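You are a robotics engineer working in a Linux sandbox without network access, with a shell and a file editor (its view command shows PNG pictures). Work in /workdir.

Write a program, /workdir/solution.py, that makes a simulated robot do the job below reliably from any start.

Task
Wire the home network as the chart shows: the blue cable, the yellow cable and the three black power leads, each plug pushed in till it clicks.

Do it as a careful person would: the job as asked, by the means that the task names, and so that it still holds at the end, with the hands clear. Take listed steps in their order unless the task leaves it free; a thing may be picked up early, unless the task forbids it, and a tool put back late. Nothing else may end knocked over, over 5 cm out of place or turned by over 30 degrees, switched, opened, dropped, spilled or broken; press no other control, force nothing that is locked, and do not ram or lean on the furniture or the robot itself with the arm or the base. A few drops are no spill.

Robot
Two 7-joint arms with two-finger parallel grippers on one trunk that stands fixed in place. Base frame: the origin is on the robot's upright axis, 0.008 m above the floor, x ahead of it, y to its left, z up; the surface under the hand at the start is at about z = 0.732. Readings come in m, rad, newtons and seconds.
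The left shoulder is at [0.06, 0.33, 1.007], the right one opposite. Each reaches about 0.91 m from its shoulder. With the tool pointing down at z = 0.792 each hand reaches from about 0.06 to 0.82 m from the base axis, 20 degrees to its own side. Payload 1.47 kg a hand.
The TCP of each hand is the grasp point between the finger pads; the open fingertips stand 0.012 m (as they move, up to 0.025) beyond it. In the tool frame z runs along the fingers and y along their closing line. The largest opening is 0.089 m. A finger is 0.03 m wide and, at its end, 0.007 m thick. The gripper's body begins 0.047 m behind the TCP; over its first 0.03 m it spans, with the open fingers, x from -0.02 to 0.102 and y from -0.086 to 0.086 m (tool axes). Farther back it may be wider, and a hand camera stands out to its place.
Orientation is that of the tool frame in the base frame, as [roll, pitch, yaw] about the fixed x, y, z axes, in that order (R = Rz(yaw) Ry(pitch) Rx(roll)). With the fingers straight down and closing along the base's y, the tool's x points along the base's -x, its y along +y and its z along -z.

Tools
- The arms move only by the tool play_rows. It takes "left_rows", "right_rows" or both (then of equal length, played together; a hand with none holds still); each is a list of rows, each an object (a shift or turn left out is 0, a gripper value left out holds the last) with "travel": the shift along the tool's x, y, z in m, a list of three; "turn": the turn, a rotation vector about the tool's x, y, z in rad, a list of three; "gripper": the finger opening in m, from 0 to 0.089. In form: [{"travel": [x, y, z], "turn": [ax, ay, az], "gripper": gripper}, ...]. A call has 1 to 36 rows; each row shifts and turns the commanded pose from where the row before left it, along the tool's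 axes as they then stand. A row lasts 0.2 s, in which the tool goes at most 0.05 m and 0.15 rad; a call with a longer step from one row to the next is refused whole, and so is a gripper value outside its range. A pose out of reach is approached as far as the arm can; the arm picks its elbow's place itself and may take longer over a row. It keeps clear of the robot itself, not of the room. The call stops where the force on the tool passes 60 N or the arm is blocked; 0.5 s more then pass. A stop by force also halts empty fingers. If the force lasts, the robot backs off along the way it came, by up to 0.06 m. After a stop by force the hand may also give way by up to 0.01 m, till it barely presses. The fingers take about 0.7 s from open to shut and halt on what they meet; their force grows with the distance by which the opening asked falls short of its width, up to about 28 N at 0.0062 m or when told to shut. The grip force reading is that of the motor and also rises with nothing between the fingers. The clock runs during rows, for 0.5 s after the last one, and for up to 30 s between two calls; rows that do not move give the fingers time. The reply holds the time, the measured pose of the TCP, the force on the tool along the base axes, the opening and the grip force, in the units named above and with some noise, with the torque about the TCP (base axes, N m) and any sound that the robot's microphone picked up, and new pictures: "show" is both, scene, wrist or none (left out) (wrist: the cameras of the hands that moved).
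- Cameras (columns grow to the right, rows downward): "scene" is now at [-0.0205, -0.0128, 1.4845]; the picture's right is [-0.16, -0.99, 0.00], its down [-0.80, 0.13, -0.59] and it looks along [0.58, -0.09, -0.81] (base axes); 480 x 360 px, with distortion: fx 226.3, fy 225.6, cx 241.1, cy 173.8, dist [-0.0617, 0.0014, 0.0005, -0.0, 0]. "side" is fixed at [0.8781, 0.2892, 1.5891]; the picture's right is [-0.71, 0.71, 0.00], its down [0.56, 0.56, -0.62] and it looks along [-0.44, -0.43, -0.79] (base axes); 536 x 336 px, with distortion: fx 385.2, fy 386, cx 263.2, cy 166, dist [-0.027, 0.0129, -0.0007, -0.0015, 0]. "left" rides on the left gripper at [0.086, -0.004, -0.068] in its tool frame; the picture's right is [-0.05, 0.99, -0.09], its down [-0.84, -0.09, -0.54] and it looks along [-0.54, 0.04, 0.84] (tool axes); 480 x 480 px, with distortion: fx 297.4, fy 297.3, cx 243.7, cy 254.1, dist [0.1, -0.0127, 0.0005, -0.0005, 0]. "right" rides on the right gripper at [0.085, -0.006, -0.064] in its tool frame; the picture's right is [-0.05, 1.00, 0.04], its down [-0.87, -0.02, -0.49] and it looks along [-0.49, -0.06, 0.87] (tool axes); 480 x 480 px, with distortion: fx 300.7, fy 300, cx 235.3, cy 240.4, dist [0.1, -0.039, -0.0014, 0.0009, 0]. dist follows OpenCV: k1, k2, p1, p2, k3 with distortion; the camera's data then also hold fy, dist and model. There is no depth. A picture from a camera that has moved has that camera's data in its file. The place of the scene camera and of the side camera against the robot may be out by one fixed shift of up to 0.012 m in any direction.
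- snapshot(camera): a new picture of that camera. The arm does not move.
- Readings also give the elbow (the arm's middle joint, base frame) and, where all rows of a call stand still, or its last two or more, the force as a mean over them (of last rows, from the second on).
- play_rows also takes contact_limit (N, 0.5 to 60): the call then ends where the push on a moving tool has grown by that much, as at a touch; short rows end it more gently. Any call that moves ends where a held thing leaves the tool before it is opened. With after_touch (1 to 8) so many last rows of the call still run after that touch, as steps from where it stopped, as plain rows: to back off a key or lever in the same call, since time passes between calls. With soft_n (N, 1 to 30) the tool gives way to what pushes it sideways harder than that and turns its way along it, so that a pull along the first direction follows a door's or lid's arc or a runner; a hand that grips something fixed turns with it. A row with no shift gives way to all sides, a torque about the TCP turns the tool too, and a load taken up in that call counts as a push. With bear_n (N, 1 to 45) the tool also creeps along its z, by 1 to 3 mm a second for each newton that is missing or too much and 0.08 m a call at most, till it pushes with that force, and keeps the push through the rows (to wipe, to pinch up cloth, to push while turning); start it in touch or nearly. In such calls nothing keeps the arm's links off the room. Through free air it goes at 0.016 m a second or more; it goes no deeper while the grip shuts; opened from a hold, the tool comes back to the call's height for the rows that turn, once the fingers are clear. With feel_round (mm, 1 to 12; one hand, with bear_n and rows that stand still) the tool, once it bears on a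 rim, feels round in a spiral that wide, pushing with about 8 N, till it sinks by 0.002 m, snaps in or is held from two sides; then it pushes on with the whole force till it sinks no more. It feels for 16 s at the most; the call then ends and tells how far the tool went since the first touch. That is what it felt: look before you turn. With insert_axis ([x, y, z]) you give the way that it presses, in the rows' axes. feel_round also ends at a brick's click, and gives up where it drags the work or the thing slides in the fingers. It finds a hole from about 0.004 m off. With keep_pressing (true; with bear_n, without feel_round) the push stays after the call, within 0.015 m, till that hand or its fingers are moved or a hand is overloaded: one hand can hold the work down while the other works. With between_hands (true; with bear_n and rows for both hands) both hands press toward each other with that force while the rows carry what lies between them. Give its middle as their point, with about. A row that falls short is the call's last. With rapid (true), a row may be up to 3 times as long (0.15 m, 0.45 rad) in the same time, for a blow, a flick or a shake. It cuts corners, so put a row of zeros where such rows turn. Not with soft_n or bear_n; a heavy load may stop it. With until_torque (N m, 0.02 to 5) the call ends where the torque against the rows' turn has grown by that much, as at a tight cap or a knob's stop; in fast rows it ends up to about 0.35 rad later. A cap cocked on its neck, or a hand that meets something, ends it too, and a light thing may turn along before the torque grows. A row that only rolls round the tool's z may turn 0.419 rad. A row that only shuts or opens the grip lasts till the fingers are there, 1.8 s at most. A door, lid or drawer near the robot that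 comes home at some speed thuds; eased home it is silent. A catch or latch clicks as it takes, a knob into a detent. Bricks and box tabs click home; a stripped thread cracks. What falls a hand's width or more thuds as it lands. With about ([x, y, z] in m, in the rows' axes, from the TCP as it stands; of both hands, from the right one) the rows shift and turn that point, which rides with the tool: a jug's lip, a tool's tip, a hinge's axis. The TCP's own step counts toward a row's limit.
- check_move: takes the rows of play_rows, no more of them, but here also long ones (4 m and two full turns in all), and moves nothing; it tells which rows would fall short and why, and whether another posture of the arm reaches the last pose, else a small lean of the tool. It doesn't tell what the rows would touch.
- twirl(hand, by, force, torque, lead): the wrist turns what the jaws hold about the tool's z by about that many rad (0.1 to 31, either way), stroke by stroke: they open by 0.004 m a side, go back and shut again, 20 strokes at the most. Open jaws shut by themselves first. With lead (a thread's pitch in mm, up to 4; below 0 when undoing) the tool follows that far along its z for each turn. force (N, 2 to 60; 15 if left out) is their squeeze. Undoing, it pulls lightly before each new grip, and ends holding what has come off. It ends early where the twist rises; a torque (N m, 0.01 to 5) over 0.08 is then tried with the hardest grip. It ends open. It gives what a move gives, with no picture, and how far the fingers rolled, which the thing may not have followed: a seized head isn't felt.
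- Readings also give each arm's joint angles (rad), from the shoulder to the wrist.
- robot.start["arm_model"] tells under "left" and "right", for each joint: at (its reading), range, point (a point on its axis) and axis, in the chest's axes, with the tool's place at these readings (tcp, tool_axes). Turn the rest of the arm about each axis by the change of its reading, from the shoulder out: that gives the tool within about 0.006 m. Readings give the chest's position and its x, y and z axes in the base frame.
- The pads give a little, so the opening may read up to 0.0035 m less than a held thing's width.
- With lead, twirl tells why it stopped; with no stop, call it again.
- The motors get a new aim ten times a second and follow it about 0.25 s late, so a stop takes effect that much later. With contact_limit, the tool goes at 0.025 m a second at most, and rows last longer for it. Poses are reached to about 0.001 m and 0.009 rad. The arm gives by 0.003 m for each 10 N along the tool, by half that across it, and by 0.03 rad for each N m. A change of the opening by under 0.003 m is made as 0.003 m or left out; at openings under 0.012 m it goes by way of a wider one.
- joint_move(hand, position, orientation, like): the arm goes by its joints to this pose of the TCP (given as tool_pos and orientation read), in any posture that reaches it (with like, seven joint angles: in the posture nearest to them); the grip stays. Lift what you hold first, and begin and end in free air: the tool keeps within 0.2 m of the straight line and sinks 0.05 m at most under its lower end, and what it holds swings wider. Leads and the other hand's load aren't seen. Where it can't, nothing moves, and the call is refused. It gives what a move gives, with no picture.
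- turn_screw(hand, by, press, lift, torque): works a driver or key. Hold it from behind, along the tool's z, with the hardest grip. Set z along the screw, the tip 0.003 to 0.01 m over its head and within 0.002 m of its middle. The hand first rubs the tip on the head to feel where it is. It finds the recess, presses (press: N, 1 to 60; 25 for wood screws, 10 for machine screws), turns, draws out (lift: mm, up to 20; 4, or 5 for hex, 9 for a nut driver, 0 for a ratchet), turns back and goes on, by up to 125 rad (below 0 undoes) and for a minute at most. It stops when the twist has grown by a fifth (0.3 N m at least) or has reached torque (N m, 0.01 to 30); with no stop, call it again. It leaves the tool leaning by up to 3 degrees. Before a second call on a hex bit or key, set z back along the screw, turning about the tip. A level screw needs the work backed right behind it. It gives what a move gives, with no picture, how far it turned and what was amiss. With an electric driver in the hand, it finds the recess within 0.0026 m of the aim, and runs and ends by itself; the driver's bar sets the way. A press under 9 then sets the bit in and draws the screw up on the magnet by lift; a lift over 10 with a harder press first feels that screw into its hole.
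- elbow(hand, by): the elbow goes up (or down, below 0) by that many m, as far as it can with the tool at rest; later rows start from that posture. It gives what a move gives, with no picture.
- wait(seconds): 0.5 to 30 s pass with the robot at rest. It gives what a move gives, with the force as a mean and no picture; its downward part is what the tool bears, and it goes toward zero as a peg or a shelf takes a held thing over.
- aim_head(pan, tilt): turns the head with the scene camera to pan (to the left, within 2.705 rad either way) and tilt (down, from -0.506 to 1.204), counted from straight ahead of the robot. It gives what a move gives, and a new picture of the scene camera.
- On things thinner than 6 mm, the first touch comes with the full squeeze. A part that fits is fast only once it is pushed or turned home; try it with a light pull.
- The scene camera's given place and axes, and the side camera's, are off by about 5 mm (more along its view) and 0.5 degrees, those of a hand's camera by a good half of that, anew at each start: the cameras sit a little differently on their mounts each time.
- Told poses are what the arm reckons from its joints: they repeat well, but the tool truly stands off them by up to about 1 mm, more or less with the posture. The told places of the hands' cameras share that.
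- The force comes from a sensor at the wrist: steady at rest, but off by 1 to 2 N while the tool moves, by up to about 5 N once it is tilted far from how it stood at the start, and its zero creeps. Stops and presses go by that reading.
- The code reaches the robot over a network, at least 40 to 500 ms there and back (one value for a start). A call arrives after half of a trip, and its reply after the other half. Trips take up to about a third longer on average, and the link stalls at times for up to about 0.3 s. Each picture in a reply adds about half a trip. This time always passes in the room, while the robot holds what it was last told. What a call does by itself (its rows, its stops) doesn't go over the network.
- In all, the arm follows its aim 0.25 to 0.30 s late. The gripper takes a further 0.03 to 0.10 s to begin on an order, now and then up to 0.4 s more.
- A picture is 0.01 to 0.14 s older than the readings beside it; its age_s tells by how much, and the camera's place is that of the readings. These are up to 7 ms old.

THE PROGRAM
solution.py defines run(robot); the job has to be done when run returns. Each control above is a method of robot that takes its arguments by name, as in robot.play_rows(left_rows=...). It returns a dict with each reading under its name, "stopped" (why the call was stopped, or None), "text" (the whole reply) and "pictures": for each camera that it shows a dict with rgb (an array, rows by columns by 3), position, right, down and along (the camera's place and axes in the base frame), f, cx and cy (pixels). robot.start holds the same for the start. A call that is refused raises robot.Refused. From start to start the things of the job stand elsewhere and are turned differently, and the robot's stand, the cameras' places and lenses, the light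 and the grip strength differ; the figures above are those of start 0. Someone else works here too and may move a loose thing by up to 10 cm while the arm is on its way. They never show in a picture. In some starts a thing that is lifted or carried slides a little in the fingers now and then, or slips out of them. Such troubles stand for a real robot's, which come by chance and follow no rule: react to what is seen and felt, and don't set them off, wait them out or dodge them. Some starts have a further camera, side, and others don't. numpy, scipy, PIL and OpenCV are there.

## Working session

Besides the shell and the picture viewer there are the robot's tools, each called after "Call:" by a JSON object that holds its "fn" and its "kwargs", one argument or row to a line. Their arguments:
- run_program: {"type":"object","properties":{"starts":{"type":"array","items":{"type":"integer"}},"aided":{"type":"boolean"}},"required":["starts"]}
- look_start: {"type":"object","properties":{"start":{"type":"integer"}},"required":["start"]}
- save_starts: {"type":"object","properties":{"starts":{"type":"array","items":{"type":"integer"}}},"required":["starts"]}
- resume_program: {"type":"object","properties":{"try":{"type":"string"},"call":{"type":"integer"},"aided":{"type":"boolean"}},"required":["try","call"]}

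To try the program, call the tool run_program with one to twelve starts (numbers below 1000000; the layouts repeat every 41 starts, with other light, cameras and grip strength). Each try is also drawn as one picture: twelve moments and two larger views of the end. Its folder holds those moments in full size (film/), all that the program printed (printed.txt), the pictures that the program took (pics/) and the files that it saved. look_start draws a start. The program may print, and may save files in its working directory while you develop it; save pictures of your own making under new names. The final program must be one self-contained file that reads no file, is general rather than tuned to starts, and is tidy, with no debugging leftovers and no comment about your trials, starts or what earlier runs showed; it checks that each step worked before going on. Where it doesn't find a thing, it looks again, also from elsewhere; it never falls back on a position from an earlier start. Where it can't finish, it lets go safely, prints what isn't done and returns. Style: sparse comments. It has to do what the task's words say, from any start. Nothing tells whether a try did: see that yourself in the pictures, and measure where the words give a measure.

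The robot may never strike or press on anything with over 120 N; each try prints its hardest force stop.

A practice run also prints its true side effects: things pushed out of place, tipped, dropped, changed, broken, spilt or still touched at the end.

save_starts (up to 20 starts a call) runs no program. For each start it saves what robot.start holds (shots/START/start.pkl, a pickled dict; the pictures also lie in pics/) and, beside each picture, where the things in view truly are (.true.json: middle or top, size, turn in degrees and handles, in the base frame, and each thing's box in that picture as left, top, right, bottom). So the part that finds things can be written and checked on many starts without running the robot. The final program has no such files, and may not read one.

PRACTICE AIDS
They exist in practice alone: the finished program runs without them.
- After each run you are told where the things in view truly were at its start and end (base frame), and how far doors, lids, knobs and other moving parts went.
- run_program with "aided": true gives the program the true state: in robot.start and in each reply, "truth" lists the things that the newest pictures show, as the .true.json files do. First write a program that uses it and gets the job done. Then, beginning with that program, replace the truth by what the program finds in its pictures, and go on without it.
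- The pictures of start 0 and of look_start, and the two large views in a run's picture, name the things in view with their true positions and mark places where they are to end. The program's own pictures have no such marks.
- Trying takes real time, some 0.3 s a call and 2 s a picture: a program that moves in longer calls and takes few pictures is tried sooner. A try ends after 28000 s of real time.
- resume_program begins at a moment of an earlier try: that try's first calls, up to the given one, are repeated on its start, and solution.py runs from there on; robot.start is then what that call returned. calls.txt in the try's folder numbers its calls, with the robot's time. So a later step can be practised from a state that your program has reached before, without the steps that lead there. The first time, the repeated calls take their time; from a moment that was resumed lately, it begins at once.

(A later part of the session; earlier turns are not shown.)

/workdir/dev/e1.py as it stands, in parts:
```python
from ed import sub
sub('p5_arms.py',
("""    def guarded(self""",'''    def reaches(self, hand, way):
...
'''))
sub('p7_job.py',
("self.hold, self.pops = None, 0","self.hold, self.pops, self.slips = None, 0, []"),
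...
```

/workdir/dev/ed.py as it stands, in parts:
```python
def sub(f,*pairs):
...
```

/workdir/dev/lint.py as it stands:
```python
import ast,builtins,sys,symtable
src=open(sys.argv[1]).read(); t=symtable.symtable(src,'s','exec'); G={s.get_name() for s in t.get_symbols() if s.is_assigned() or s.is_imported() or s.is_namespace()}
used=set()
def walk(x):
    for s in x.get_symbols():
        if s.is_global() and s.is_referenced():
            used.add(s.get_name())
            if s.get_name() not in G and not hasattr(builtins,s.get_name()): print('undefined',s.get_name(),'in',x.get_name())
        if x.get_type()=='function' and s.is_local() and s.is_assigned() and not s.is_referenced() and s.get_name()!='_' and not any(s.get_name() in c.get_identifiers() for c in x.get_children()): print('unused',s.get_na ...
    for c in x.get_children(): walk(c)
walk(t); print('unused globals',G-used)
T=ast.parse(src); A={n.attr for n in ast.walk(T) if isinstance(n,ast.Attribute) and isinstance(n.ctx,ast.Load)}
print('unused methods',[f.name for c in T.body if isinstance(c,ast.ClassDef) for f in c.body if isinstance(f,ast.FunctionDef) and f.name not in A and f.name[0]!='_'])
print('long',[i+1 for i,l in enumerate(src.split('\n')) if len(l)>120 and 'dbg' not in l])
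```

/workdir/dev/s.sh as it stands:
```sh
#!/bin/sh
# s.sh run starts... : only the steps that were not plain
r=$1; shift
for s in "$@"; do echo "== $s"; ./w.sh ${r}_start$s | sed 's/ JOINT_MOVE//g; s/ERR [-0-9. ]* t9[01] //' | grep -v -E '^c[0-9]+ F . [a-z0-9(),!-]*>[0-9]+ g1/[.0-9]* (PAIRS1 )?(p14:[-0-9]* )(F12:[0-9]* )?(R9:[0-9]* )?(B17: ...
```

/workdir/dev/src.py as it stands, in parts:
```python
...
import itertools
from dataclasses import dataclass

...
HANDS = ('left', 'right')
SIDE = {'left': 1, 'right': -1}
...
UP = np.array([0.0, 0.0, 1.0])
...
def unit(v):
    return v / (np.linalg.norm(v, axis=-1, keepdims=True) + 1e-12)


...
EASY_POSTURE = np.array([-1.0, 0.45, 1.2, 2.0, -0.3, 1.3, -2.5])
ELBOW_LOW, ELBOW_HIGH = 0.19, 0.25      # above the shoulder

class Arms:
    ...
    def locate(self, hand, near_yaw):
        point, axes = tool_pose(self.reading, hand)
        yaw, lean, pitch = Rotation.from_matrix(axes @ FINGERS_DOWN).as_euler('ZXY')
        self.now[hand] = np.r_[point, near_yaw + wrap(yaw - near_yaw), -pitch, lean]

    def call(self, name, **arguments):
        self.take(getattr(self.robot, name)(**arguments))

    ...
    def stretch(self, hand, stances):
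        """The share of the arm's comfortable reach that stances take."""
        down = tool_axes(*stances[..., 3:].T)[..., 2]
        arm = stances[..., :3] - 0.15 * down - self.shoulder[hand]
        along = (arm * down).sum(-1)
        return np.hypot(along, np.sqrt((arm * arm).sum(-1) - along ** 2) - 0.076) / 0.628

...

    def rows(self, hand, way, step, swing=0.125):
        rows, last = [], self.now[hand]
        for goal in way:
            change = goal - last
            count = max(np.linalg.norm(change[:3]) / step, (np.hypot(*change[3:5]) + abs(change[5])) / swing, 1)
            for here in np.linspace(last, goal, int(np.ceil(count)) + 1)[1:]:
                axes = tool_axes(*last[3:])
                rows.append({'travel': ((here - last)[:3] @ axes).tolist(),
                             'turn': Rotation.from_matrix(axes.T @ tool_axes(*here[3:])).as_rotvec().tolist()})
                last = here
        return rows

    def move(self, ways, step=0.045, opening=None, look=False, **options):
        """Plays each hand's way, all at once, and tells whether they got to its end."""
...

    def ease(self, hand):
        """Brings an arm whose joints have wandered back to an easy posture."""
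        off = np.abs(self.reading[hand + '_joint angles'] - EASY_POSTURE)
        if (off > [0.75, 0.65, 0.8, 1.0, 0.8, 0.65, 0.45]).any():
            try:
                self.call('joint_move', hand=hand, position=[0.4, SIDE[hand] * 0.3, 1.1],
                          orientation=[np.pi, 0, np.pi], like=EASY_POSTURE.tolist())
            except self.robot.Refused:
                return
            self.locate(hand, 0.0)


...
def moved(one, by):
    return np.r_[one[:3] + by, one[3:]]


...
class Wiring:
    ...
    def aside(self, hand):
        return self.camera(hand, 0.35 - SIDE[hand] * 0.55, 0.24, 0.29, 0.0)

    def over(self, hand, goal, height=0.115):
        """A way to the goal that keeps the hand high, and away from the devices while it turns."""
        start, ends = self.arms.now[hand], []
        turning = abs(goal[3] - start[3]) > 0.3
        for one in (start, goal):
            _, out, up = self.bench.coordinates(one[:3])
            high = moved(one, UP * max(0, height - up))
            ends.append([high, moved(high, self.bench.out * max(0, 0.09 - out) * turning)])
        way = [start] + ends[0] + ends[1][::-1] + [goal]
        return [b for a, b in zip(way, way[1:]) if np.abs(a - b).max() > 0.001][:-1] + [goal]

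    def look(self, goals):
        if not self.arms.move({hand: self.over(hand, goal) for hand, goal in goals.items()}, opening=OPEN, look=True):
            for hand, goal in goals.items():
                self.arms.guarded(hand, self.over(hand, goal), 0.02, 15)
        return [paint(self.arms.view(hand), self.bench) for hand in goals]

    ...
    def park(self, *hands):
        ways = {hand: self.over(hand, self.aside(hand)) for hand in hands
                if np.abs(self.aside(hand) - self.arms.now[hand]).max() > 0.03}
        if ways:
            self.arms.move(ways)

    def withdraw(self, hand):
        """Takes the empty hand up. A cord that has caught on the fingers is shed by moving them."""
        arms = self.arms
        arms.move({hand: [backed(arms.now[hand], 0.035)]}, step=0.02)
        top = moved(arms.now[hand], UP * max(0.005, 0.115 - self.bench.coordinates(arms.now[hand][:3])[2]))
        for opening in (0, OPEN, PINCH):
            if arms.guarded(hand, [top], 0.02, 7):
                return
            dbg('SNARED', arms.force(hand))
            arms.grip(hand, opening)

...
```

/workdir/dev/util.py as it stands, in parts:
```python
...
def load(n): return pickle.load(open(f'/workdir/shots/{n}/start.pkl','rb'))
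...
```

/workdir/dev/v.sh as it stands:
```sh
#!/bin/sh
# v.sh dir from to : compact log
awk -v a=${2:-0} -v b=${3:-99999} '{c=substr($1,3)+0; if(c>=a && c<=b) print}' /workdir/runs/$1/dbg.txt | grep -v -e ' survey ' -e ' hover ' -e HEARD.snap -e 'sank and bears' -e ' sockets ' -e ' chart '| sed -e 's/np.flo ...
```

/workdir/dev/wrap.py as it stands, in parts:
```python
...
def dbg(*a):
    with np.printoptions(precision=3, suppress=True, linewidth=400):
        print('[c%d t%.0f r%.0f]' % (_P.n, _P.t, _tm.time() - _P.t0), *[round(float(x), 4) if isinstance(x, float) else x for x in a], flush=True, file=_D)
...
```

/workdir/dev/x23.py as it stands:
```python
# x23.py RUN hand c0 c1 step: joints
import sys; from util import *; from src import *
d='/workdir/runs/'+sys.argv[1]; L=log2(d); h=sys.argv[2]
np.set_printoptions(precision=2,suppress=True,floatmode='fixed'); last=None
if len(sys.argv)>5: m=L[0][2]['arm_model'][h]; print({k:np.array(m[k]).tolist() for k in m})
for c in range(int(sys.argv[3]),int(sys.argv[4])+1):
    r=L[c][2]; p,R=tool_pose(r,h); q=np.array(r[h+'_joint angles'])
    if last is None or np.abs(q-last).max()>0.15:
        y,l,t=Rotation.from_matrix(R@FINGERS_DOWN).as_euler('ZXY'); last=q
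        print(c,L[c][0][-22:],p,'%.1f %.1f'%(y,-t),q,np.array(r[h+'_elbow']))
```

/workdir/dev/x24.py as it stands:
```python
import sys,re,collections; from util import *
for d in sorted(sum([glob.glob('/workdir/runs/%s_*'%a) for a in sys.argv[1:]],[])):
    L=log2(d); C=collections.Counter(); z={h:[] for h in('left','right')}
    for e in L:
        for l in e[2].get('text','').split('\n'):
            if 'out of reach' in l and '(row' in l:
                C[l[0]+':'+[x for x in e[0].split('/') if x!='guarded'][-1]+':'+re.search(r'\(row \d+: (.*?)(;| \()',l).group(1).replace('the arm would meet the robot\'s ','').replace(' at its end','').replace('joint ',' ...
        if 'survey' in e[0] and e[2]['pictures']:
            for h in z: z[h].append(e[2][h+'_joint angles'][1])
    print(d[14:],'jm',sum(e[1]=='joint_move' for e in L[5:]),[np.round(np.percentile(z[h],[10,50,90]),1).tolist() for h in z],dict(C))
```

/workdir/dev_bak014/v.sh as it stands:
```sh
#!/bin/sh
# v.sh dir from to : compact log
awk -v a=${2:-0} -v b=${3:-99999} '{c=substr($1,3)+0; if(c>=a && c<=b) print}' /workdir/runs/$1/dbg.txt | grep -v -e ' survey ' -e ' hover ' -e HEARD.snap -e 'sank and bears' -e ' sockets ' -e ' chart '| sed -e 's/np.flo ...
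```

```bash
cd /workdir/dev; ./s.sh 023 121 129 58 59 51 45 56 63 66 64 75; cat ../runs/023_start*/printed.txt | grep -v "real time"
```

```text
== 121
c29 S r a5(578,7,5,-80)->7 g0/.020 STOP:n row 1 (right hand): the held thing left short0.0003 spare-0.0280
c245 F r a5(783,79,7,-76)->7 SHORT SHORT g1/.000 p14:9 OK
== 129
c251 F l l7(380,224,7,-92)->2 g0/.000 short0.0006 spare-0.0013 END lay(375,190,-87 c0.01)
== 58
c177 F l l7(398,160,7,-68)->2 SHORT SHORT g1/.001 p14:7 R9:7 B17:8 B22:12 OK
c203 F r a1(545,116,7,-102)->7 g1/.049 SNAG p14:-6 F12:19 lay(525,160,-115 c0.00) SNAG SNAG
c237 F r a1(546,164,7,36)!->7 ERR 0.4 -0.2 -0.6 179 t86 g1/.000 p14:3 R9:4 B17:4 B22:8 OK
== 59
c298 F r u9(722,236,7,-72)->10 UNREACHABLE g1/.000 p14:0 F12:8 R9:12 OK
== 51
c28 S l a2(136,6,5,78)->5 g0/.067 short0.0101 spare-1.0000
c230 F l l7(424,153,7,-93)->2 g1/.152 tow0.0476/0.4429 pinch0.0036
c354 F l u8(87,189,7,131)->4 g1/.000 tow0.0951/0.1228 pinch0.0041
c375 F l u8(104,196,7,123)->4 ERR -2.0 -0.3 -2.2 21 t88 g1/.000 short0.0009 spare-0.0018 lay(135,230,109 c0.00)
c395 F l u8(95,156,7,93)->4 g0/.000 short0.0005 spare-0.0014 END lay(105,200,89 c0.00)
c413 F l u8(95,170,7,97)->4 g1/.032 short0.0038 spare0.0003 p14:5 R9:10 OK
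== 45
c30 S l a0(36,284,6,62)->0 SHORT g0/.000 PAIRS1 lay(-30,160,87 c0.00)
c130 F l a4(44,129,7,47)->5 SHORT g1/.000 p14:4 R9:6 B17:8 OK
c153 F l l6(15,183,7,77)->1 SHORT g1/.041 p14:2 F12:8 R9:12 OK
c180 F l a0(-31,154,7,114)->0 SHORT g1/.000 p14:4 R9:5 B17:9 OK
c306 F l u8(92,221,7,114)->4 SHORT g1/.000 p14:7 R9:8 B17:8 B22:12 OK SHORT
== 56
c193 F l l7(390,236,7,-106)->2 g0/.000 short0.0007 spare-0.0011 END lay(405,180,-103 c0.00)
c338 F l u8(110,108,7,73)->4 g1/.000 tow0.0476/0.0547 pinch0.0
== 63
c61 F r a0(126,161,7,84)->8 UNREACHABLE UNREACHABLE UNREACHABLE UNREACHABLE UNREACHABLE UNREACHABLE UNREACHABLE UNREACHABLE UNREACHABLE UNREACHABLE UNREACHABLE UNREACHABLE UNREACHABLE UNREACHABLE UNREACHABLE UNREACHABLE UNREACHABL
c244 F r l7(389,256,7,-99)->2 g1/.000 p14:5 R9:6 B17:6 B22:7 B26:11 OK
c298 F r a1(685,206,7,-106)->9 g1/.000 p14:3 R9:4 B17:4 B22:6 B26:8 OK
c344 F l u8(98,178,7,88)->4 g0/.005 tow0.111/0.0594 pinch0.0
c364 F l u8(112,163,7,84)->4 g1/.041 p14:-1 F12:0 F12:-0 F12:2 R9:3 B17:4 B22:4 B26:4 R12:13 OK
== 66
c47 F r a1(498,88,7,-92)->6 g1/.000 p14:3 F12:4 R9:4 B17:4 B22:4 B26:8 OK
c309 F r a5(596,176,7,-122)->7 g1/.000 p14:1 F12:3 R9:4 B17:4 B22:4 B26:8 OK
c392 F l u8(90,172,7,76)->4 g0/.000 tow0.1247/0.0051 pinch0.0044
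== 64
== 75
c296 S l u8(20,266,7,57)->4 g0/.000 SHORT SHORT short0.0234 spare-1.0000
```

View /workdir/runs/023_start121/film.png

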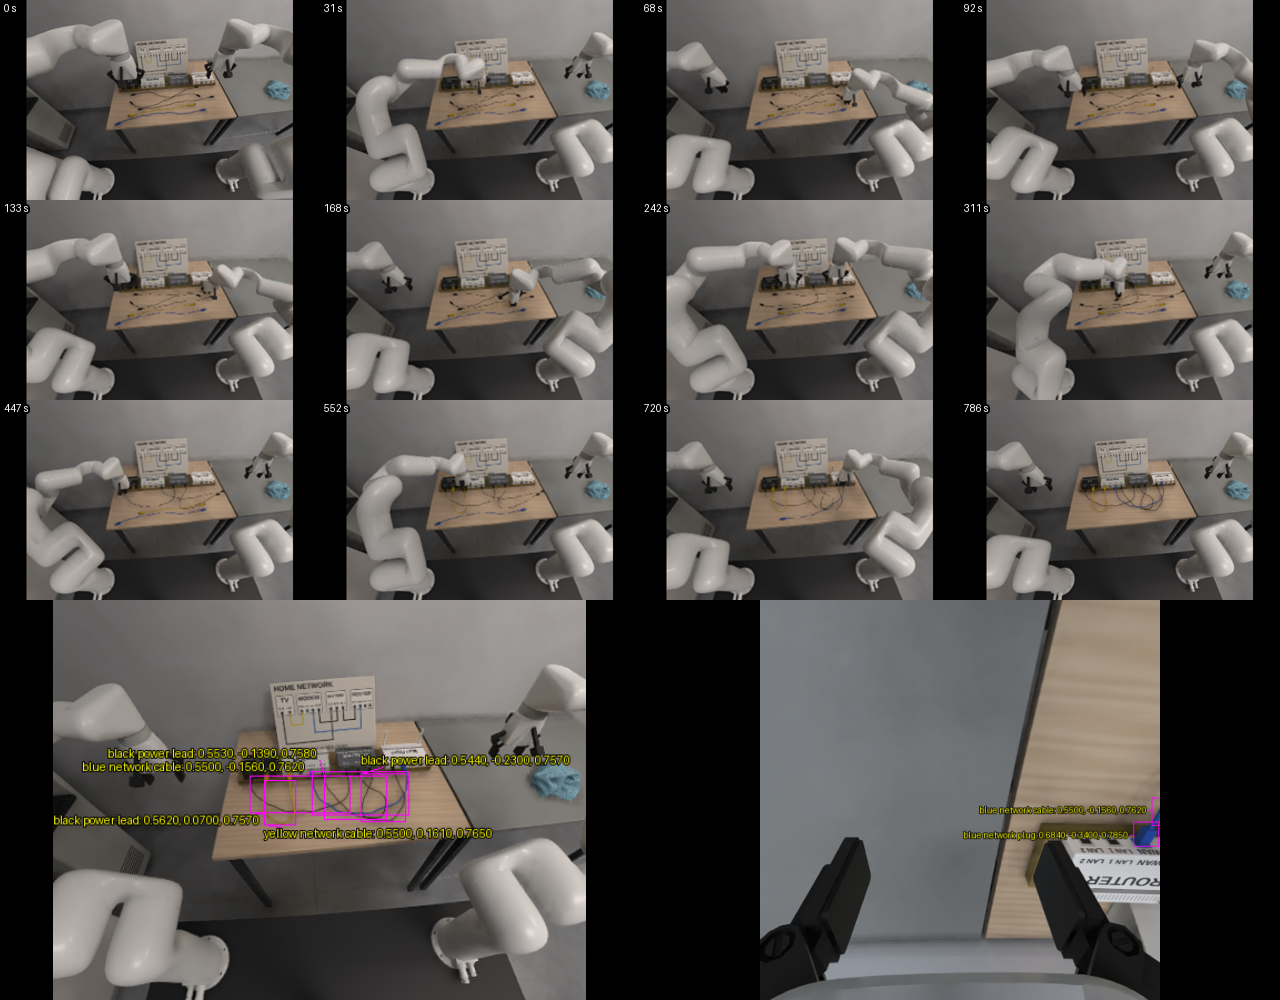

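```bash
cd /workdir/dev; python3 x24.py 023 | cut -c1-250; ./w.sh 023_start63 55 110 | sed 's/ UNREACHABLE//g' | cut -c1-200; python3 x23.py 023_start63 right 58 70 | cut -c1-200; python3 x23.py 023_start75 left 296 308 | cut -c1-200; sh v.sh 023_start75 296 308 | cut -c1-220
```

```text
023_start121 jm 12 [[0.4, 0.6, 0.8], [0.8, 1.2, 1.3]] {'r:look:j7': 2}
023_start129 jm 21 [[0.6, 0.9, 1.1], [0.5, 0.8, 1.0]] {}
023_start45 jm 23 [[0.4, 0.7, 0.9], [1.0, 1.3, 1.8]] {'r:park:j7': 9}
023_start51 jm 0 [[0.5, 0.7, 0.8], [0.8, 0.9, 1.0]] {}
023_start56 jm 6 [[-0.2, 0.7, 1.0], [0.7, 0.8, 1.0]] {}
023_start58 jm 1 [[0.5, 0.7, 0.8], [0.5, 0.7, 0.9]] {'l:look:the arm is stretched': 2}
023_start59 jm 16 [[0.5, 0.8, 1.0], [0.8, 1.0, 1.3]] {}
023_start63 jm 16 [[0.4, 0.7, 0.9], [-0.2, 1.0, 1.2]] {'r:park:the arm is stretched': 1, 'l:look:the arm would meet the other arm': 4, 'l:drag:the arm would meet the other arm': 1, 'l:withdraw:the arm would meet the other arm': 2}
023_start64 jm 23 [[0.5, 0.8, 1.1], [0.7, 1.1, 1.3]] {}
023_start66 jm 22 [[0.4, 0.8, 1.1], [0.7, 1.0, 1.2]] {}
023_start75 jm 20 [[0.4, 0.8, 1.1], [0.7, 1.1, 1.2]] {'l:reach_round:body': 2}
 JOINT_MOVE
c61 F r a0(126,161,7,84)->8 tow0.0551/0.0763 SHORT SHORT SHORT SHORT SHORT SHORT SHORT SHORT SNARED JOINT_MOVE
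c83 F l a0(126,161,7,84)->8 g0/.015 lay(135,260,80 c0.00) JOINT_MOVE
c104 F l a2(29,58,7,62)->5 g1/.033
58 survey/look [ 0.40 -0.23  0.94] -0.1 -0.2 [-1.42  0.89  1.95  2.29 -0.70  1.44 -2.13] [ 0.14 -0.54  1.21]
59 survey/look [ 0.48 -0.23  0.94] -0.1 0.0 [-1.36  0.84  1.85  2.23 -0.87  1.30 -2.15] [ 0.15 -0.52  1.21]
60 survey/look [ 0.45 -0.43  0.94] -0.1 0.1 [-1.84  1.05  1.92  2.28 -0.99  1.43 -2.53] [ 0.04 -0.58  1.17]
61 survey/ease [ 0.40 -0.30  1.10] -0.0 0.0 [-1.68  0.89  2.33  2.05 -0.61  1.76 -2.40] [ 0.08 -0.54  1.22]
63 pect/look_closely/look [0.47 0.07 0.87] -0.1 -0.1 [-0.03  0.73  1.02  1.67 -0.62  1.15 -1.89] [ 0.28 -0.29  1.21]
64 pect/look_closely/look [0.48 0.21 0.87] -0.1 -0.0 [ 0.53  1.07  0.84  0.89 -0.68  1.43 -1.89] [ 0.28 -0.16  1.12]
65 pect/look_closely/look [0.56 0.13 0.86] -0.1 -0.2 [ 0.60  1.27  0.48  0.36 -0.29  1.68 -2.27] [ 0.29 -0.14  1.05]
296 survey/look [0.43 0.29 0.92] 0.1 0.1 [-1.66  0.93  1.99  2.44 -0.90  1.29 -2.18] [0.09 0.56 1.20]
298 pect/look_closely/look [0.30 0.32 0.86] 0.1 -0.0 [-2.08  1.19  2.09  2.86 -0.93  1.37 -2.23] [-0.03  0.58  1.14]
299 pect/look_closely/look [0.31 0.18 0.86] 0.1 -0.0 [-1.52  0.86  2.03  2.71 -0.82  1.11 -1.86] [0.12 0.53 1.22]
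300 pect/look_closely/look [0.38 0.26 0.84] 0.1 -0.2 [-1.49  0.86  1.74  2.48 -0.78  1.24 -2.19] [0.13 0.54 1.20]
301 reach_round/begin_turn [0.33 0.26 0.85] 0.6 -0.1 [-1.85  0.88  2.03  2.76 -0.80  1.09 -1.65] [0.05 0.55 1.21]
302 fetch/pick/reach_round [0.28 0.25 0.80] 1.1 0.0 [-1.69  1.33  1.83  2.93 -1.29  1.42 -0.75] [0.08 0.61 1.09]
303 ck/reach_round/guarded [0.28 0.25 0.78] 1.1 0.0 [-1.60  1.81  1.67  2.92 -1.55  1.86 -0.69] [0.10 0.62 0.94]
[c296 t733] SHIFT left u8(20,266,7,57 m1.00) socket 4 tries 0 
[c300 t741] inspect u8(19,265,6,59 m0.93 e -0.9 0.1 -0.4 -1 t90) raw 5.3 [ 0. -0.09]
[c300 t741] grasp [1.15 0.04 0. ] cost -0.36 ready 0 blocked 0.000 width 0.015
[c303 t748] SHORT left : row 5 (row 5: the arm would meet the robot's body; short by 0.005 m and 0.0 rad)
[c304 t749] elbow left 0.3159 -0.0651 [-1.602 1.813 1.674 2.923 -1.546 1.864 -0.688]
[c305 t750] SHORT left : row 1 (row 1: the arm would meet the robot's body; short by 0.005 m and 0.0 rad)
[c307 t756] pick short 0.0234 spare -1.0000 [0.3 0. 0.3] 0.1
```

```bash
cd /workdir/dev; sh v.sh 023_start63 61 84 | grep -v UNREACH | cut -c1-240 | head -20; grep UNREACH ../runs/023_start63/dbg.txt | sed -n '1p;$p'; cat > x34.py <<'E'
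import sys; from util import *; from src import *
d='/workdir/runs/'+sys.argv[1]; a,b=map(int,sys.argv[2:4]); f=open(d+'/log.pks','rb')
for i in range(b+1):
    e=pickle.load(f)
    if i>=a:
        r=e[2]; print(i,e[0][-24:],e[1][:5],[k[0]+str(len(v)) for k,v in e[3].items() if 'rows' in k],*[np.round(r[h+k],2) for h in HANDS for k in('_tool_pos','_joint angles') if h+'_rows' in e[3] or e[3].get('hand')==h])
E
python3 x34.py 023_start63 65 83 | cut -c1-200
```

```text
[c61 t146] JOINT_MOVE
[c61 t146] FETCH right a0(126,161,7,84 m0.84) socket 8 tries 1 
[c65 t156] inspect a0(127,161,6,85 m0.88 e -0.3 -0.2 0.1 0 t90) raw 4.8 [0.015 0.03 ]
[c65 t156] tow cord 36 leash 0.0551 cost 0.0763 [0.182 0.167 0.002]
[c65 t156] tow to [0.206 0.146 0.003] 0.26 0.1353 0.3 0.1755
[c66 t159] SHORT right : row 1 (row 1: the arm is stretched; short by 0.006 m and 0.0 rad)
[c68 t163] SHORT left : row 1 (row 1: the arm would meet the other arm; short by 0.015 m and 0.0 rad)
[c69 t164] SHORT left : row 1 (row 1: the arm would meet the other arm; short by 0.018 m and 0.017 rad)
[c71 t165] SHORT left : row 2 (row 2: the arm would meet the other arm; short by 0.036 m and 0.07 rad)
[c72 t166] SHORT left : row 1 (row 1: the arm would meet the other arm; short by 0.018 m and 0.035 rad)
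[c73 t166] cord [0.182 0.167 0.002] 4.3943 0.9485
[c74 t168] SHORT left : row 2 (row 2: the arm would meet the other arm; short by 0.005 m and 0.122 rad)
[c75 t169] SHORT left : row 1 (row 1: the arm would meet the other arm; short by 0.015 m and 0.0 rad)
[c76 t170] SHORT left : row 1 (row 1: the arm would meet the other arm; short by 0.005 m and 0.0 rad)
[c76 t170] SNARED [-12. 34.6 5.6]
[c83 t188] JOINT_MOVE
[c83 t188] FETCH left a0(126,161,7,84 m0.86) socket 8 tries 2 
[c65 t156 r223] UNREACHABLE [ 0.468  0.13   0.775 -1.749 -0.04  -0.   ]
[c65 t156 r225] UNREACHABLE [ 0.447  0.142  0.778 -0.178  0.27   0.   ]
65 nspect/look_closely/look play_ ['r5'] [0.56 0.13 0.86] [ 0.6   1.27  0.48  0.36 -0.29  1.68 -2.26]
66 w/drag/look_closely/park play_ ['r19'] [0.56 0.13 0.86] [ 0.59  1.26  0.48  0.39 -0.28  1.67 -2.26]
67 w/drag/look_closely/look play_ ['l9'] [0.46 0.15 0.86] [-1.04  0.63  1.53  2.26 -0.71  0.99 -2.3 ]
68 w/drag/look_closely/look play_ ['l5'] [0.46 0.14 0.86] [-0.98  0.61  1.5   2.24 -0.71  0.97 -2.25]
69 ook_closely/look/guarded play_ ['l7'] [0.46 0.14 0.86] [-0.98  0.61  1.5   2.24 -0.71  0.96 -2.25]
70 ok_closely/look/pictured snaps []
71 w/drag/look_closely/look play_ ['l6'] [0.46 0.14 0.86] [-0.98  0.61  1.5   2.24 -0.71  0.96 -2.25]
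72 ook_closely/look/guarded play_ ['l7'] [0.46 0.14 0.86] [-0.98  0.61  1.5   2.24 -0.71  0.96 -2.25]
73 ok_closely/look/pictured snaps []
74 fetch/tow/drag play_ ['l13'] [0.47 0.13 0.86] [-0.91  0.38  1.39  2.27 -0.45  0.83 -2.31]
75 fetch/tow/drag/withdraw play_ ['l2'] [0.47 0.13 0.86] [-0.92  0.38  1.4   2.26 -0.44  0.84 -2.31]
76 ow/drag/withdraw/guarded play_ ['l1'] [0.47 0.13 0.86] [-0.92  0.38  1.4   2.26 -0.44  0.84 -2.31]
77 h/tow/drag/withdraw/grip play_ ['l1'] [0.47 0.13 0.86] [-0.91  0.38  1.39  2.26 -0.44  0.84 -2.31]
78 ow/drag/withdraw/guarded play_ ['l1'] [0.46 0.13 0.87] [-0.93  0.38  1.41  2.26 -0.44  0.85 -2.32]
79 survey/look play_ ['l15', 'r15'] [0.46 0.24 0.95] [-1.33  0.43  1.73  2.07 -0.43  1.39 -2.69] [ 0.33 -0.39  0.98] [-0.05 -0.59 -0.09  2.53 -0.13  1.32 -3.06]
80 survey/look play_ ['l6', 'r6'] [0.43 0.06 0.94] [-0.7   0.37  1.42  2.01 -0.3   1.22 -2.4 ] [ 0.4  -0.23  0.94] [ 0.21 -0.24  0.05  2.35  0.07  1.17 -2.82]
81 survey/look play_ ['l3', 'r3'] [0.5  0.05 0.94] [-0.52  0.42  1.23  1.92 -0.49  1.09 -2.34] [ 0.48 -0.24  0.94] [ 0.19 -0.14  0.04  2.3  -0.01  0.94 -2.81]
82 survey/look play_ ['l6', 'r6'] [0.52 0.25 0.93] [-1.38  0.33  1.64  2.15 -0.41  1.   -2.77] [ 0.45 -0.43  0.94] [ 0.67 -0.33 -0.88  2.36 -0.3   0.96 -3.06]
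83 survey/ease joint [] [ 0.4 -0.3  1.1] [-1.68  0.89  2.33  2.04 -0.61  1.76 -2.4 ]
```

```bash
cd /workdir/dev; sh v.sh 023_start56 338 360 | cut -c1-200 | head -12; sh v.sh 023_start63 344 364 | cut -c1-200 | head -12; sh v.sh 023_start58 203 237 | cut -c1-200 | grep -v survey | head -30
```

```text
[c338 t854] FETCH left u8(110,108,7,73 m0.89) socket 4 tries 1 
[c342 t861] inspect u8(110,108,6,71 m0.93 e -0.2 -0.2 0.6 0 t90) raw 4.8 [-0.03 0. ]
[c342 t861] grasp [1.339 0.04 0. ] cost -0.56 ready 1 blocked 0.000 width 0.015
[c342 t861] tow cord 24 leash 0.0476 cost 0.0547 [0.156 0.124 0.003]
[c342 t861] tow to [0.222 0.102 0.003] 0.2691 0.0984 0.4 0.1351
[c345 t867] cord [0.156 0.124 0.002] 4.4106 0.8664
[c350 t877] pinch 0.0 0.0064 [ 1.4 -0.1 3.1]
[c358 t894] JOINT_MOVE
[c358 t894] FETCH left u8(101,127,7,81 m0.89) socket 4 tries 2 
[c344 t889] JOINT_MOVE
[c344 t889] FETCH left u8(98,178,7,88 m0.90) socket 4 tries 1 
[c348 t897] inspect u8(97,177,6,87 m0.91 e 0.1 -1.2 -0.4 0 t88) raw 7.5 [-0.09 0.06]
[c348 t897] grasp [1.425 0.04 0. ] cost 0.26 ready 0 blocked 0.005 width 0.015
[c348 t897] tow cord 25 leash 0.111 cost 0.0594 [0.207 0.19 0.002]
[c348 t897] tow to [0.238 0.136 0.003] 0.3444 0.1048 0.4 0.3328
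[c351 t903] cord [0.207 0.19 0.002] 4.4961 0.9942
[c356 t913] pinch 0.0 0.0051 [ 0. -0.2 -0.3]
[c364 t929] JOINT_MOVE
[c364 t929] FETCH left u8(112,163,7,84 m0.63) socket 4 tries 2 
[c203 t521] JOINT_MOVE
[c203 t521] FETCH right a1(545,116,7,-102 m0.68) socket 7 tries 1 
[c207 t528] inspect a1(545,114,6,-109 m0.71 e -0.8 -0.2 0.4 2 t90) raw 3.8 [-0. -0.]
[c207 t528] grasp [-2.016 0.04 0. ] cost 0.06 ready 1 blocked 0.049 width 0.012
[c209 t532] elbow right -0.0417 0.1886 [-1.011 0.831 1.356 1.998 -0.82 1.115 -1.37 ]
[c213 t541] pick short 0.0002 spare -0.0001 [-0.3 -0.5 -0.1] 28.0
[c215 t545] SNAG a1(545,114,6,-109 m0.71) [-0.2 -0.2 -0.5]
[c218 t561] before a1(425,32,43,0 m0.71 ERR -10.7 -0.1 2.6 0 t67) tip [-0.8 6.9 -0.7] rot [0 0 0] F [1 6 1] w 11.9 true [-1 21 -3] -23 0 slip -24
[c219 t562] push 14 depth -6.1 tip [-1.1 6.1 -1.5] rot [0 0 0] F [ 0 0 -1] w 11.9 true [-1 21 -4] -24 0 slip -23
[c222 t580] push F12 depth 19.1 tip [ -2.6 -19.1 2.4] rot [1 3 1] F [0 0 0] w 11.9 true [ -2 6 -11] -90 0 slip -12
[c224 t592] lay down 0.525 0.16 -2.0076 crowd 0.0022
[c225 t597] SNAG a1(545,115,44,-109 m0.71 ERR 3.0 0.0 11.2 0 t4) [0.3 0.1 0. ]
[c227 t608] SNAG a1(520,148,33,-108 m0.71 ERR 2.2 0.2 10.8 0 t2) [ 0. 0.1 -0.2]
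[c237 t626] FETCH right a1(546,164,7,36 m0.79 ERR 1.0 0.5 0.4 178 t86) socket 7 tries 2 
```

```bash
cd /workdir/dev; cat > x35.py <<'E'
import sys; from util import *; from src import *
d='/workdir/runs/'+sys.argv[1]; a,b=map(int,sys.argv[2:4]); f=open(d+'/log.pks','rb')
for i in range(b+1):
    e=pickle.load(f)
    if i>=a:
        r=e[2]
        for h in HANDS:
            if h+'_rows' in e[3]: print(i,e[0][-18:],len(e[3][h+'_rows']),e[3].get('contact_limit'),'t%.1f'%r['t'],np.round(r[h+'_tool_pos'],4),np.round(r[h+'_contact_force'],1),r[h+'_grip_width'],(r['stopped'] or '')[:130])
E
python3 x35.py 023_start58 213 228; python3 x35.py 023_start63 352 357;  python3 x35.py 023_start56 346 351
```

```text
213 ep/fetch/pick/grip 1 None t540.6 [ 0.5423 -0.2348  0.7611] [-0.3 -0.5 -0.1] 0.0119 
214 fetch/pick/guarded 4 12 t542.3 [ 0.5427 -0.234   0.7885] [-0.1 -0.3 -0.5] 0.0119 
215 sert/carry/guarded 23 9 t545.2 [ 0.5426 -0.2173  0.8225] [-0.2 -0.2 -0.5] 0.0124 stopped in row 6 (right hand): the force on the tool changed by as much as was asked; the commanded pose now lies on the row's lin
216 sert/carry/guarded 3 25 t546.4 [ 0.5389 -0.2224  0.8117] [-0.1 -0.2 -0.4] 0.0119 
217 sert/carry/guarded 24 9 t559.9 [ 0.6131 -0.1372  0.7976] [ 0.1 -0.1 -0.6] 0.0119 
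218 tep/insert/guarded 2 10 t560.9 [ 0.6151 -0.1374  0.7971] [-6.2 -0.1  0.8] 0.0119 
219 press_home/guarded 11 12 t562.5 [ 0.616  -0.1375  0.7964] [-0.1 -0.1 -0.6] 0.0119 stopped in row 6 (right hand): the force on the tool changed by as much as was asked; the commanded pose now lies on the row's lin
220 ess_home/draw_back 1 None t563.4 [ 0.616  -0.1377  0.7972] [-4.5 -0.4  0.2] 0.0119 
221 press_home/guarded 1 25 t564.1 [ 0.616  -0.1376  0.7971] [-7.7  0.3  0.1] 0.0119 
222 rt/press_home/bear 10 None t580.5 [ 0.6399 -0.1391  0.7977] [-0.5 -0.1 -0.5] 0.0119 stopped in row 10 (right hand): it sank and bears again, or is held from two sides; the commanded pose is now the measured one
223 p/insert/draw_back 17 None t584.5 [ 0.5907 -0.1345  0.7974] [ 0.  -0.1 -0.4] 0.0119 
224 sert/carry/guarded 19 9 t592.0 [ 0.5421 -0.2344  0.7998] [ 0.4  0.1 -0.2] 0.0119 
225 down/carry/guarded 5 9 t597.4 [ 0.5    -0.2094  0.7886] [0.3 0.1 0. ] 0.0119 stopped in row 5 (right hand): the force on the tool changed by as much as was asked; the commanded pose now lies on the row's lin
226 down/carry/guarded 3 25 t598.6 [ 0.5115 -0.2057  0.7885] [ 0.2  0.  -0.1] 0.0119 
227 down/carry/guarded 9 9 t608.0 [ 0.4996 -0.2096  0.7878] [ 0.   0.1 -0.2] 0.0119 stopped in row 9 (right hand): the force on the tool changed by as much as was asked; the commanded pose now lies on the row's lin
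228 down/carry/guarded 3 25 t609.2 [ 0.5025 -0.2013  0.7847] [ 0.3  2.6 13.1] 0.0119 
352 fetch/tow/drag 15 None t906.7 [0.432  0.0612 0.813 ] [ 0.4 -0.8 -0.1] 0.0179 
353 h/tow/drag/guarded 10 6 t909.3 [0.4327 0.0616 0.779 ] [-0.2  0.8  5.1] 0.0179 
354 h/tow/drag/guarded 10 3.5 t910.8 [0.4328 0.061  0.7787] [0.3 0.3 2.7] 0.0179 stopped in row 4 (left hand): the force on the tool changed by as much as was asked; the commanded pose now lies on the row's line
355 fetch/tow/drag 1 None t911.6 [0.4327 0.0614 0.7789] [ 1.1 -1.   2.4] 0.0184 
356 etch/tow/drag/grip 1 None t912.7 [0.4317 0.0623 0.7778] [ 0.  -0.2 -0.3] 0.0 
357 etch/tow/drag/grip 1 None t913.8 [0.4321 0.0619 0.7777] [-0.6 -0.4  0.1] 0.0237 
346 fetch/tow/drag 15 None t870.5 [0.4756 0.1668 0.8086] [0.  0.1 0.2] 0.0175 
347 h/tow/drag/guarded 9 6 t873.0 [0.4786 0.1668 0.7747] [2.5 0.7 4.1] 0.0179 
348 h/tow/drag/guarded 10 3.5 t874.8 [0.4787 0.1673 0.7743] [2.5 0.4 2.7] 0.0179 stopped in row 5 (left hand): the force on the tool changed by as much as was asked; the commanded pose now lies on the row's line
349 fetch/tow/drag 1 None t875.6 [0.4772 0.1673 0.775 ] [2.2 0.2 2.3] 0.0179 
350 etch/tow/drag/grip 1 None t876.7 [0.4771 0.1668 0.7751] [ 1.4 -0.1  3.1] 0.0 
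351 etch/tow/drag/grip 1 None t877.8 [0.4765 0.1664 0.7745] [-0.6 -0.9  0.9] 0.0237 
```

```bash
cd /workdir/dev; cat > /tmp/e.py <<'E'
from ed import sub
sub('p5_arms.py',
("ELBOW_LOW, ELBOW_HIGH =", "REACH = 0.628                           # from the shoulder to the wrist\nELBOW_LOW, ELBOW_HIGH ="),
("- 0.076) / 0.628", "- 0.076) / REACH"),
("""    def rows(self, hand, way""", """    def drawn_in(self, hand, one):
        \"\"\"The stance, moved toward the shoulder as far as the arm needs to reach it easily.\"\"\"
        inward = unit((self.shoulder[hand] - one[:3]) * [1, 1, 0])
        return moved(one, inward * REACH * max(0, self.stretch(hand, one) - 0.975))

    def rows(self, hand, way"""),
(("    def ease(self, hand):", "            self.locate(hand, 0.0)\n"), '''    def reset(self, hand):
        self.call('joint_move', hand=hand, position=[0.4, SIDE[hand] * 0.3, 1.1], orientation=[np.pi, 0, np.pi],
                  like=EASY_POSTURE.tolist())
        self.locate(hand, 0.0)

    def ease(self, hand):
        """Brings an arm whose joints have wandered back to an easy posture."""
        off = np.abs(self.reading[hand + '_joint angles'] - EASY_POSTURE)
        if (off > [0.75, 0.65, 0.8, 1.0, 0.8, 0.65, 0.45]).any():
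            with suppress(self.robot.Refused):
                self.reset(hand)
#X'''),
("#X            self.locate(hand, 0.0)\n", ""))
sub('p1_cam.py', ("from dataclasses", "from contextlib import suppress\nfrom dataclasses"))
sub('p7_job.py',
("            high = moved(one, UP * max(0, height - up))\n", "            high = self.arms.drawn_in(hand, moved(one, UP * max(0, height - up)))\n"),
("""    def look(self, goals):
""", """    def look(self, goals):
        goals = {hand: self.arms.drawn_in(hand, goal) for hand, goal in goals.items()}
"""),
("""        if ways:
            self.arms.move(ways)
""", """        if ways and not self.arms.move(ways):
            for hand in ways:
                if np.linalg.norm((self.aside(hand) - self.arms.now[hand])[:3]) > 0.15:
                    dbg('RESET', hand)
                    self.arms.reset(hand)
                    self.arms.move({hand: [self.aside(hand)]})
"""),
)
E
PYTHONPATH=. python3 /tmp/e.py; sh build.sh; python3 lint.py src.py | grep -v -E 'unused|dbg|tell|truly'; sed -i "s/'SNARED',/'SNARED','RESET',/" w.sh; grep -h "other arm" ../runs/0[12]*/dbg.txt | wc -l; grep -l "other arm" ../runs/0[12]*/dbg.txt; grep -h SNARED ../runs/02*/dbg.txt
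```

```text
long [556, 614, 849, 1149, 1527]
11
../runs/016_start16/dbg.txt
../runs/023_start63/dbg.txt
[c76 t170 r237] SNARED [-12.   34.6   5.6]
```

```bash
cd /workdir/dev; grep -B3 "other arm" ../runs/016_start16/dbg.txt | cut -c1-220 | head -12
```

```text
[c503 t1227 r1885] tug False a2(148,287,35,92 m0.91 ERR -0.6 -1.2 0.5 82 t90) [('a1(165,150,7,92 m0.30 ERR -52.1 24.2 -1.1 20 t90)', -23, 142), ('a5(364,238,7,-113 m0.00 ERR 1.1 0.8 1.9 174 t90)', 0, 224)] 6
[c503 t1227 r1885] PAIRS [('a0(131,168,7,115 m0.00 ERR -25.0 51.8 -1.1 43 t90)', 'a1(165,150,7,92 m0.30 ERR -52.1 24.2 -1.1 20 t90)'), ('a2(148,287,35,92 m0.91 ERR -0.6 -1.2 0.5 82 t90)', 'a3(606,19,7,-94 m0.00 ERR 48.3 
[c503 t1227 r1885] lay down 0.3 0.24 -1.8856 crowd 0.0116
[c504 t1235 r1906] SHORT left hand out of reach, approached as far as the arm can: row 25 (row 25: the arm would meet the other arm; short by 0.003 m and 0.052 rad)
[c504 t1235 r1906] SNAG a2(148,287,35,92 m0.91 ERR -0.6 -1.2 0.5 82 t90) [0.2 0.  0.1]
[c505 t1236 r1907] SHORT left hand out of reach, approached as far as the arm can: row 1 (row 1: the arm would meet the other arm; short by 0.004 m and 0.0 rad)
[c506 t1240 r1914] SHORT left hand out of reach, approached as far as the arm can: row 4 (row 4: the arm would meet the other arm; short by 0.002 m and 0.052 rad)
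[c506 t1240 r1914] SNAG a2(297,241,66,-112 m0.91 ERR 0.6 -0.6 0.5 73 t90) [0.4 0.  0. ]
[c507 t1241 r1915] SHORT left hand out of reach, approached as far as the arm can: row 1 (row 1: the arm would meet the other arm; short by 0.004 m and 0.0 rad)
```

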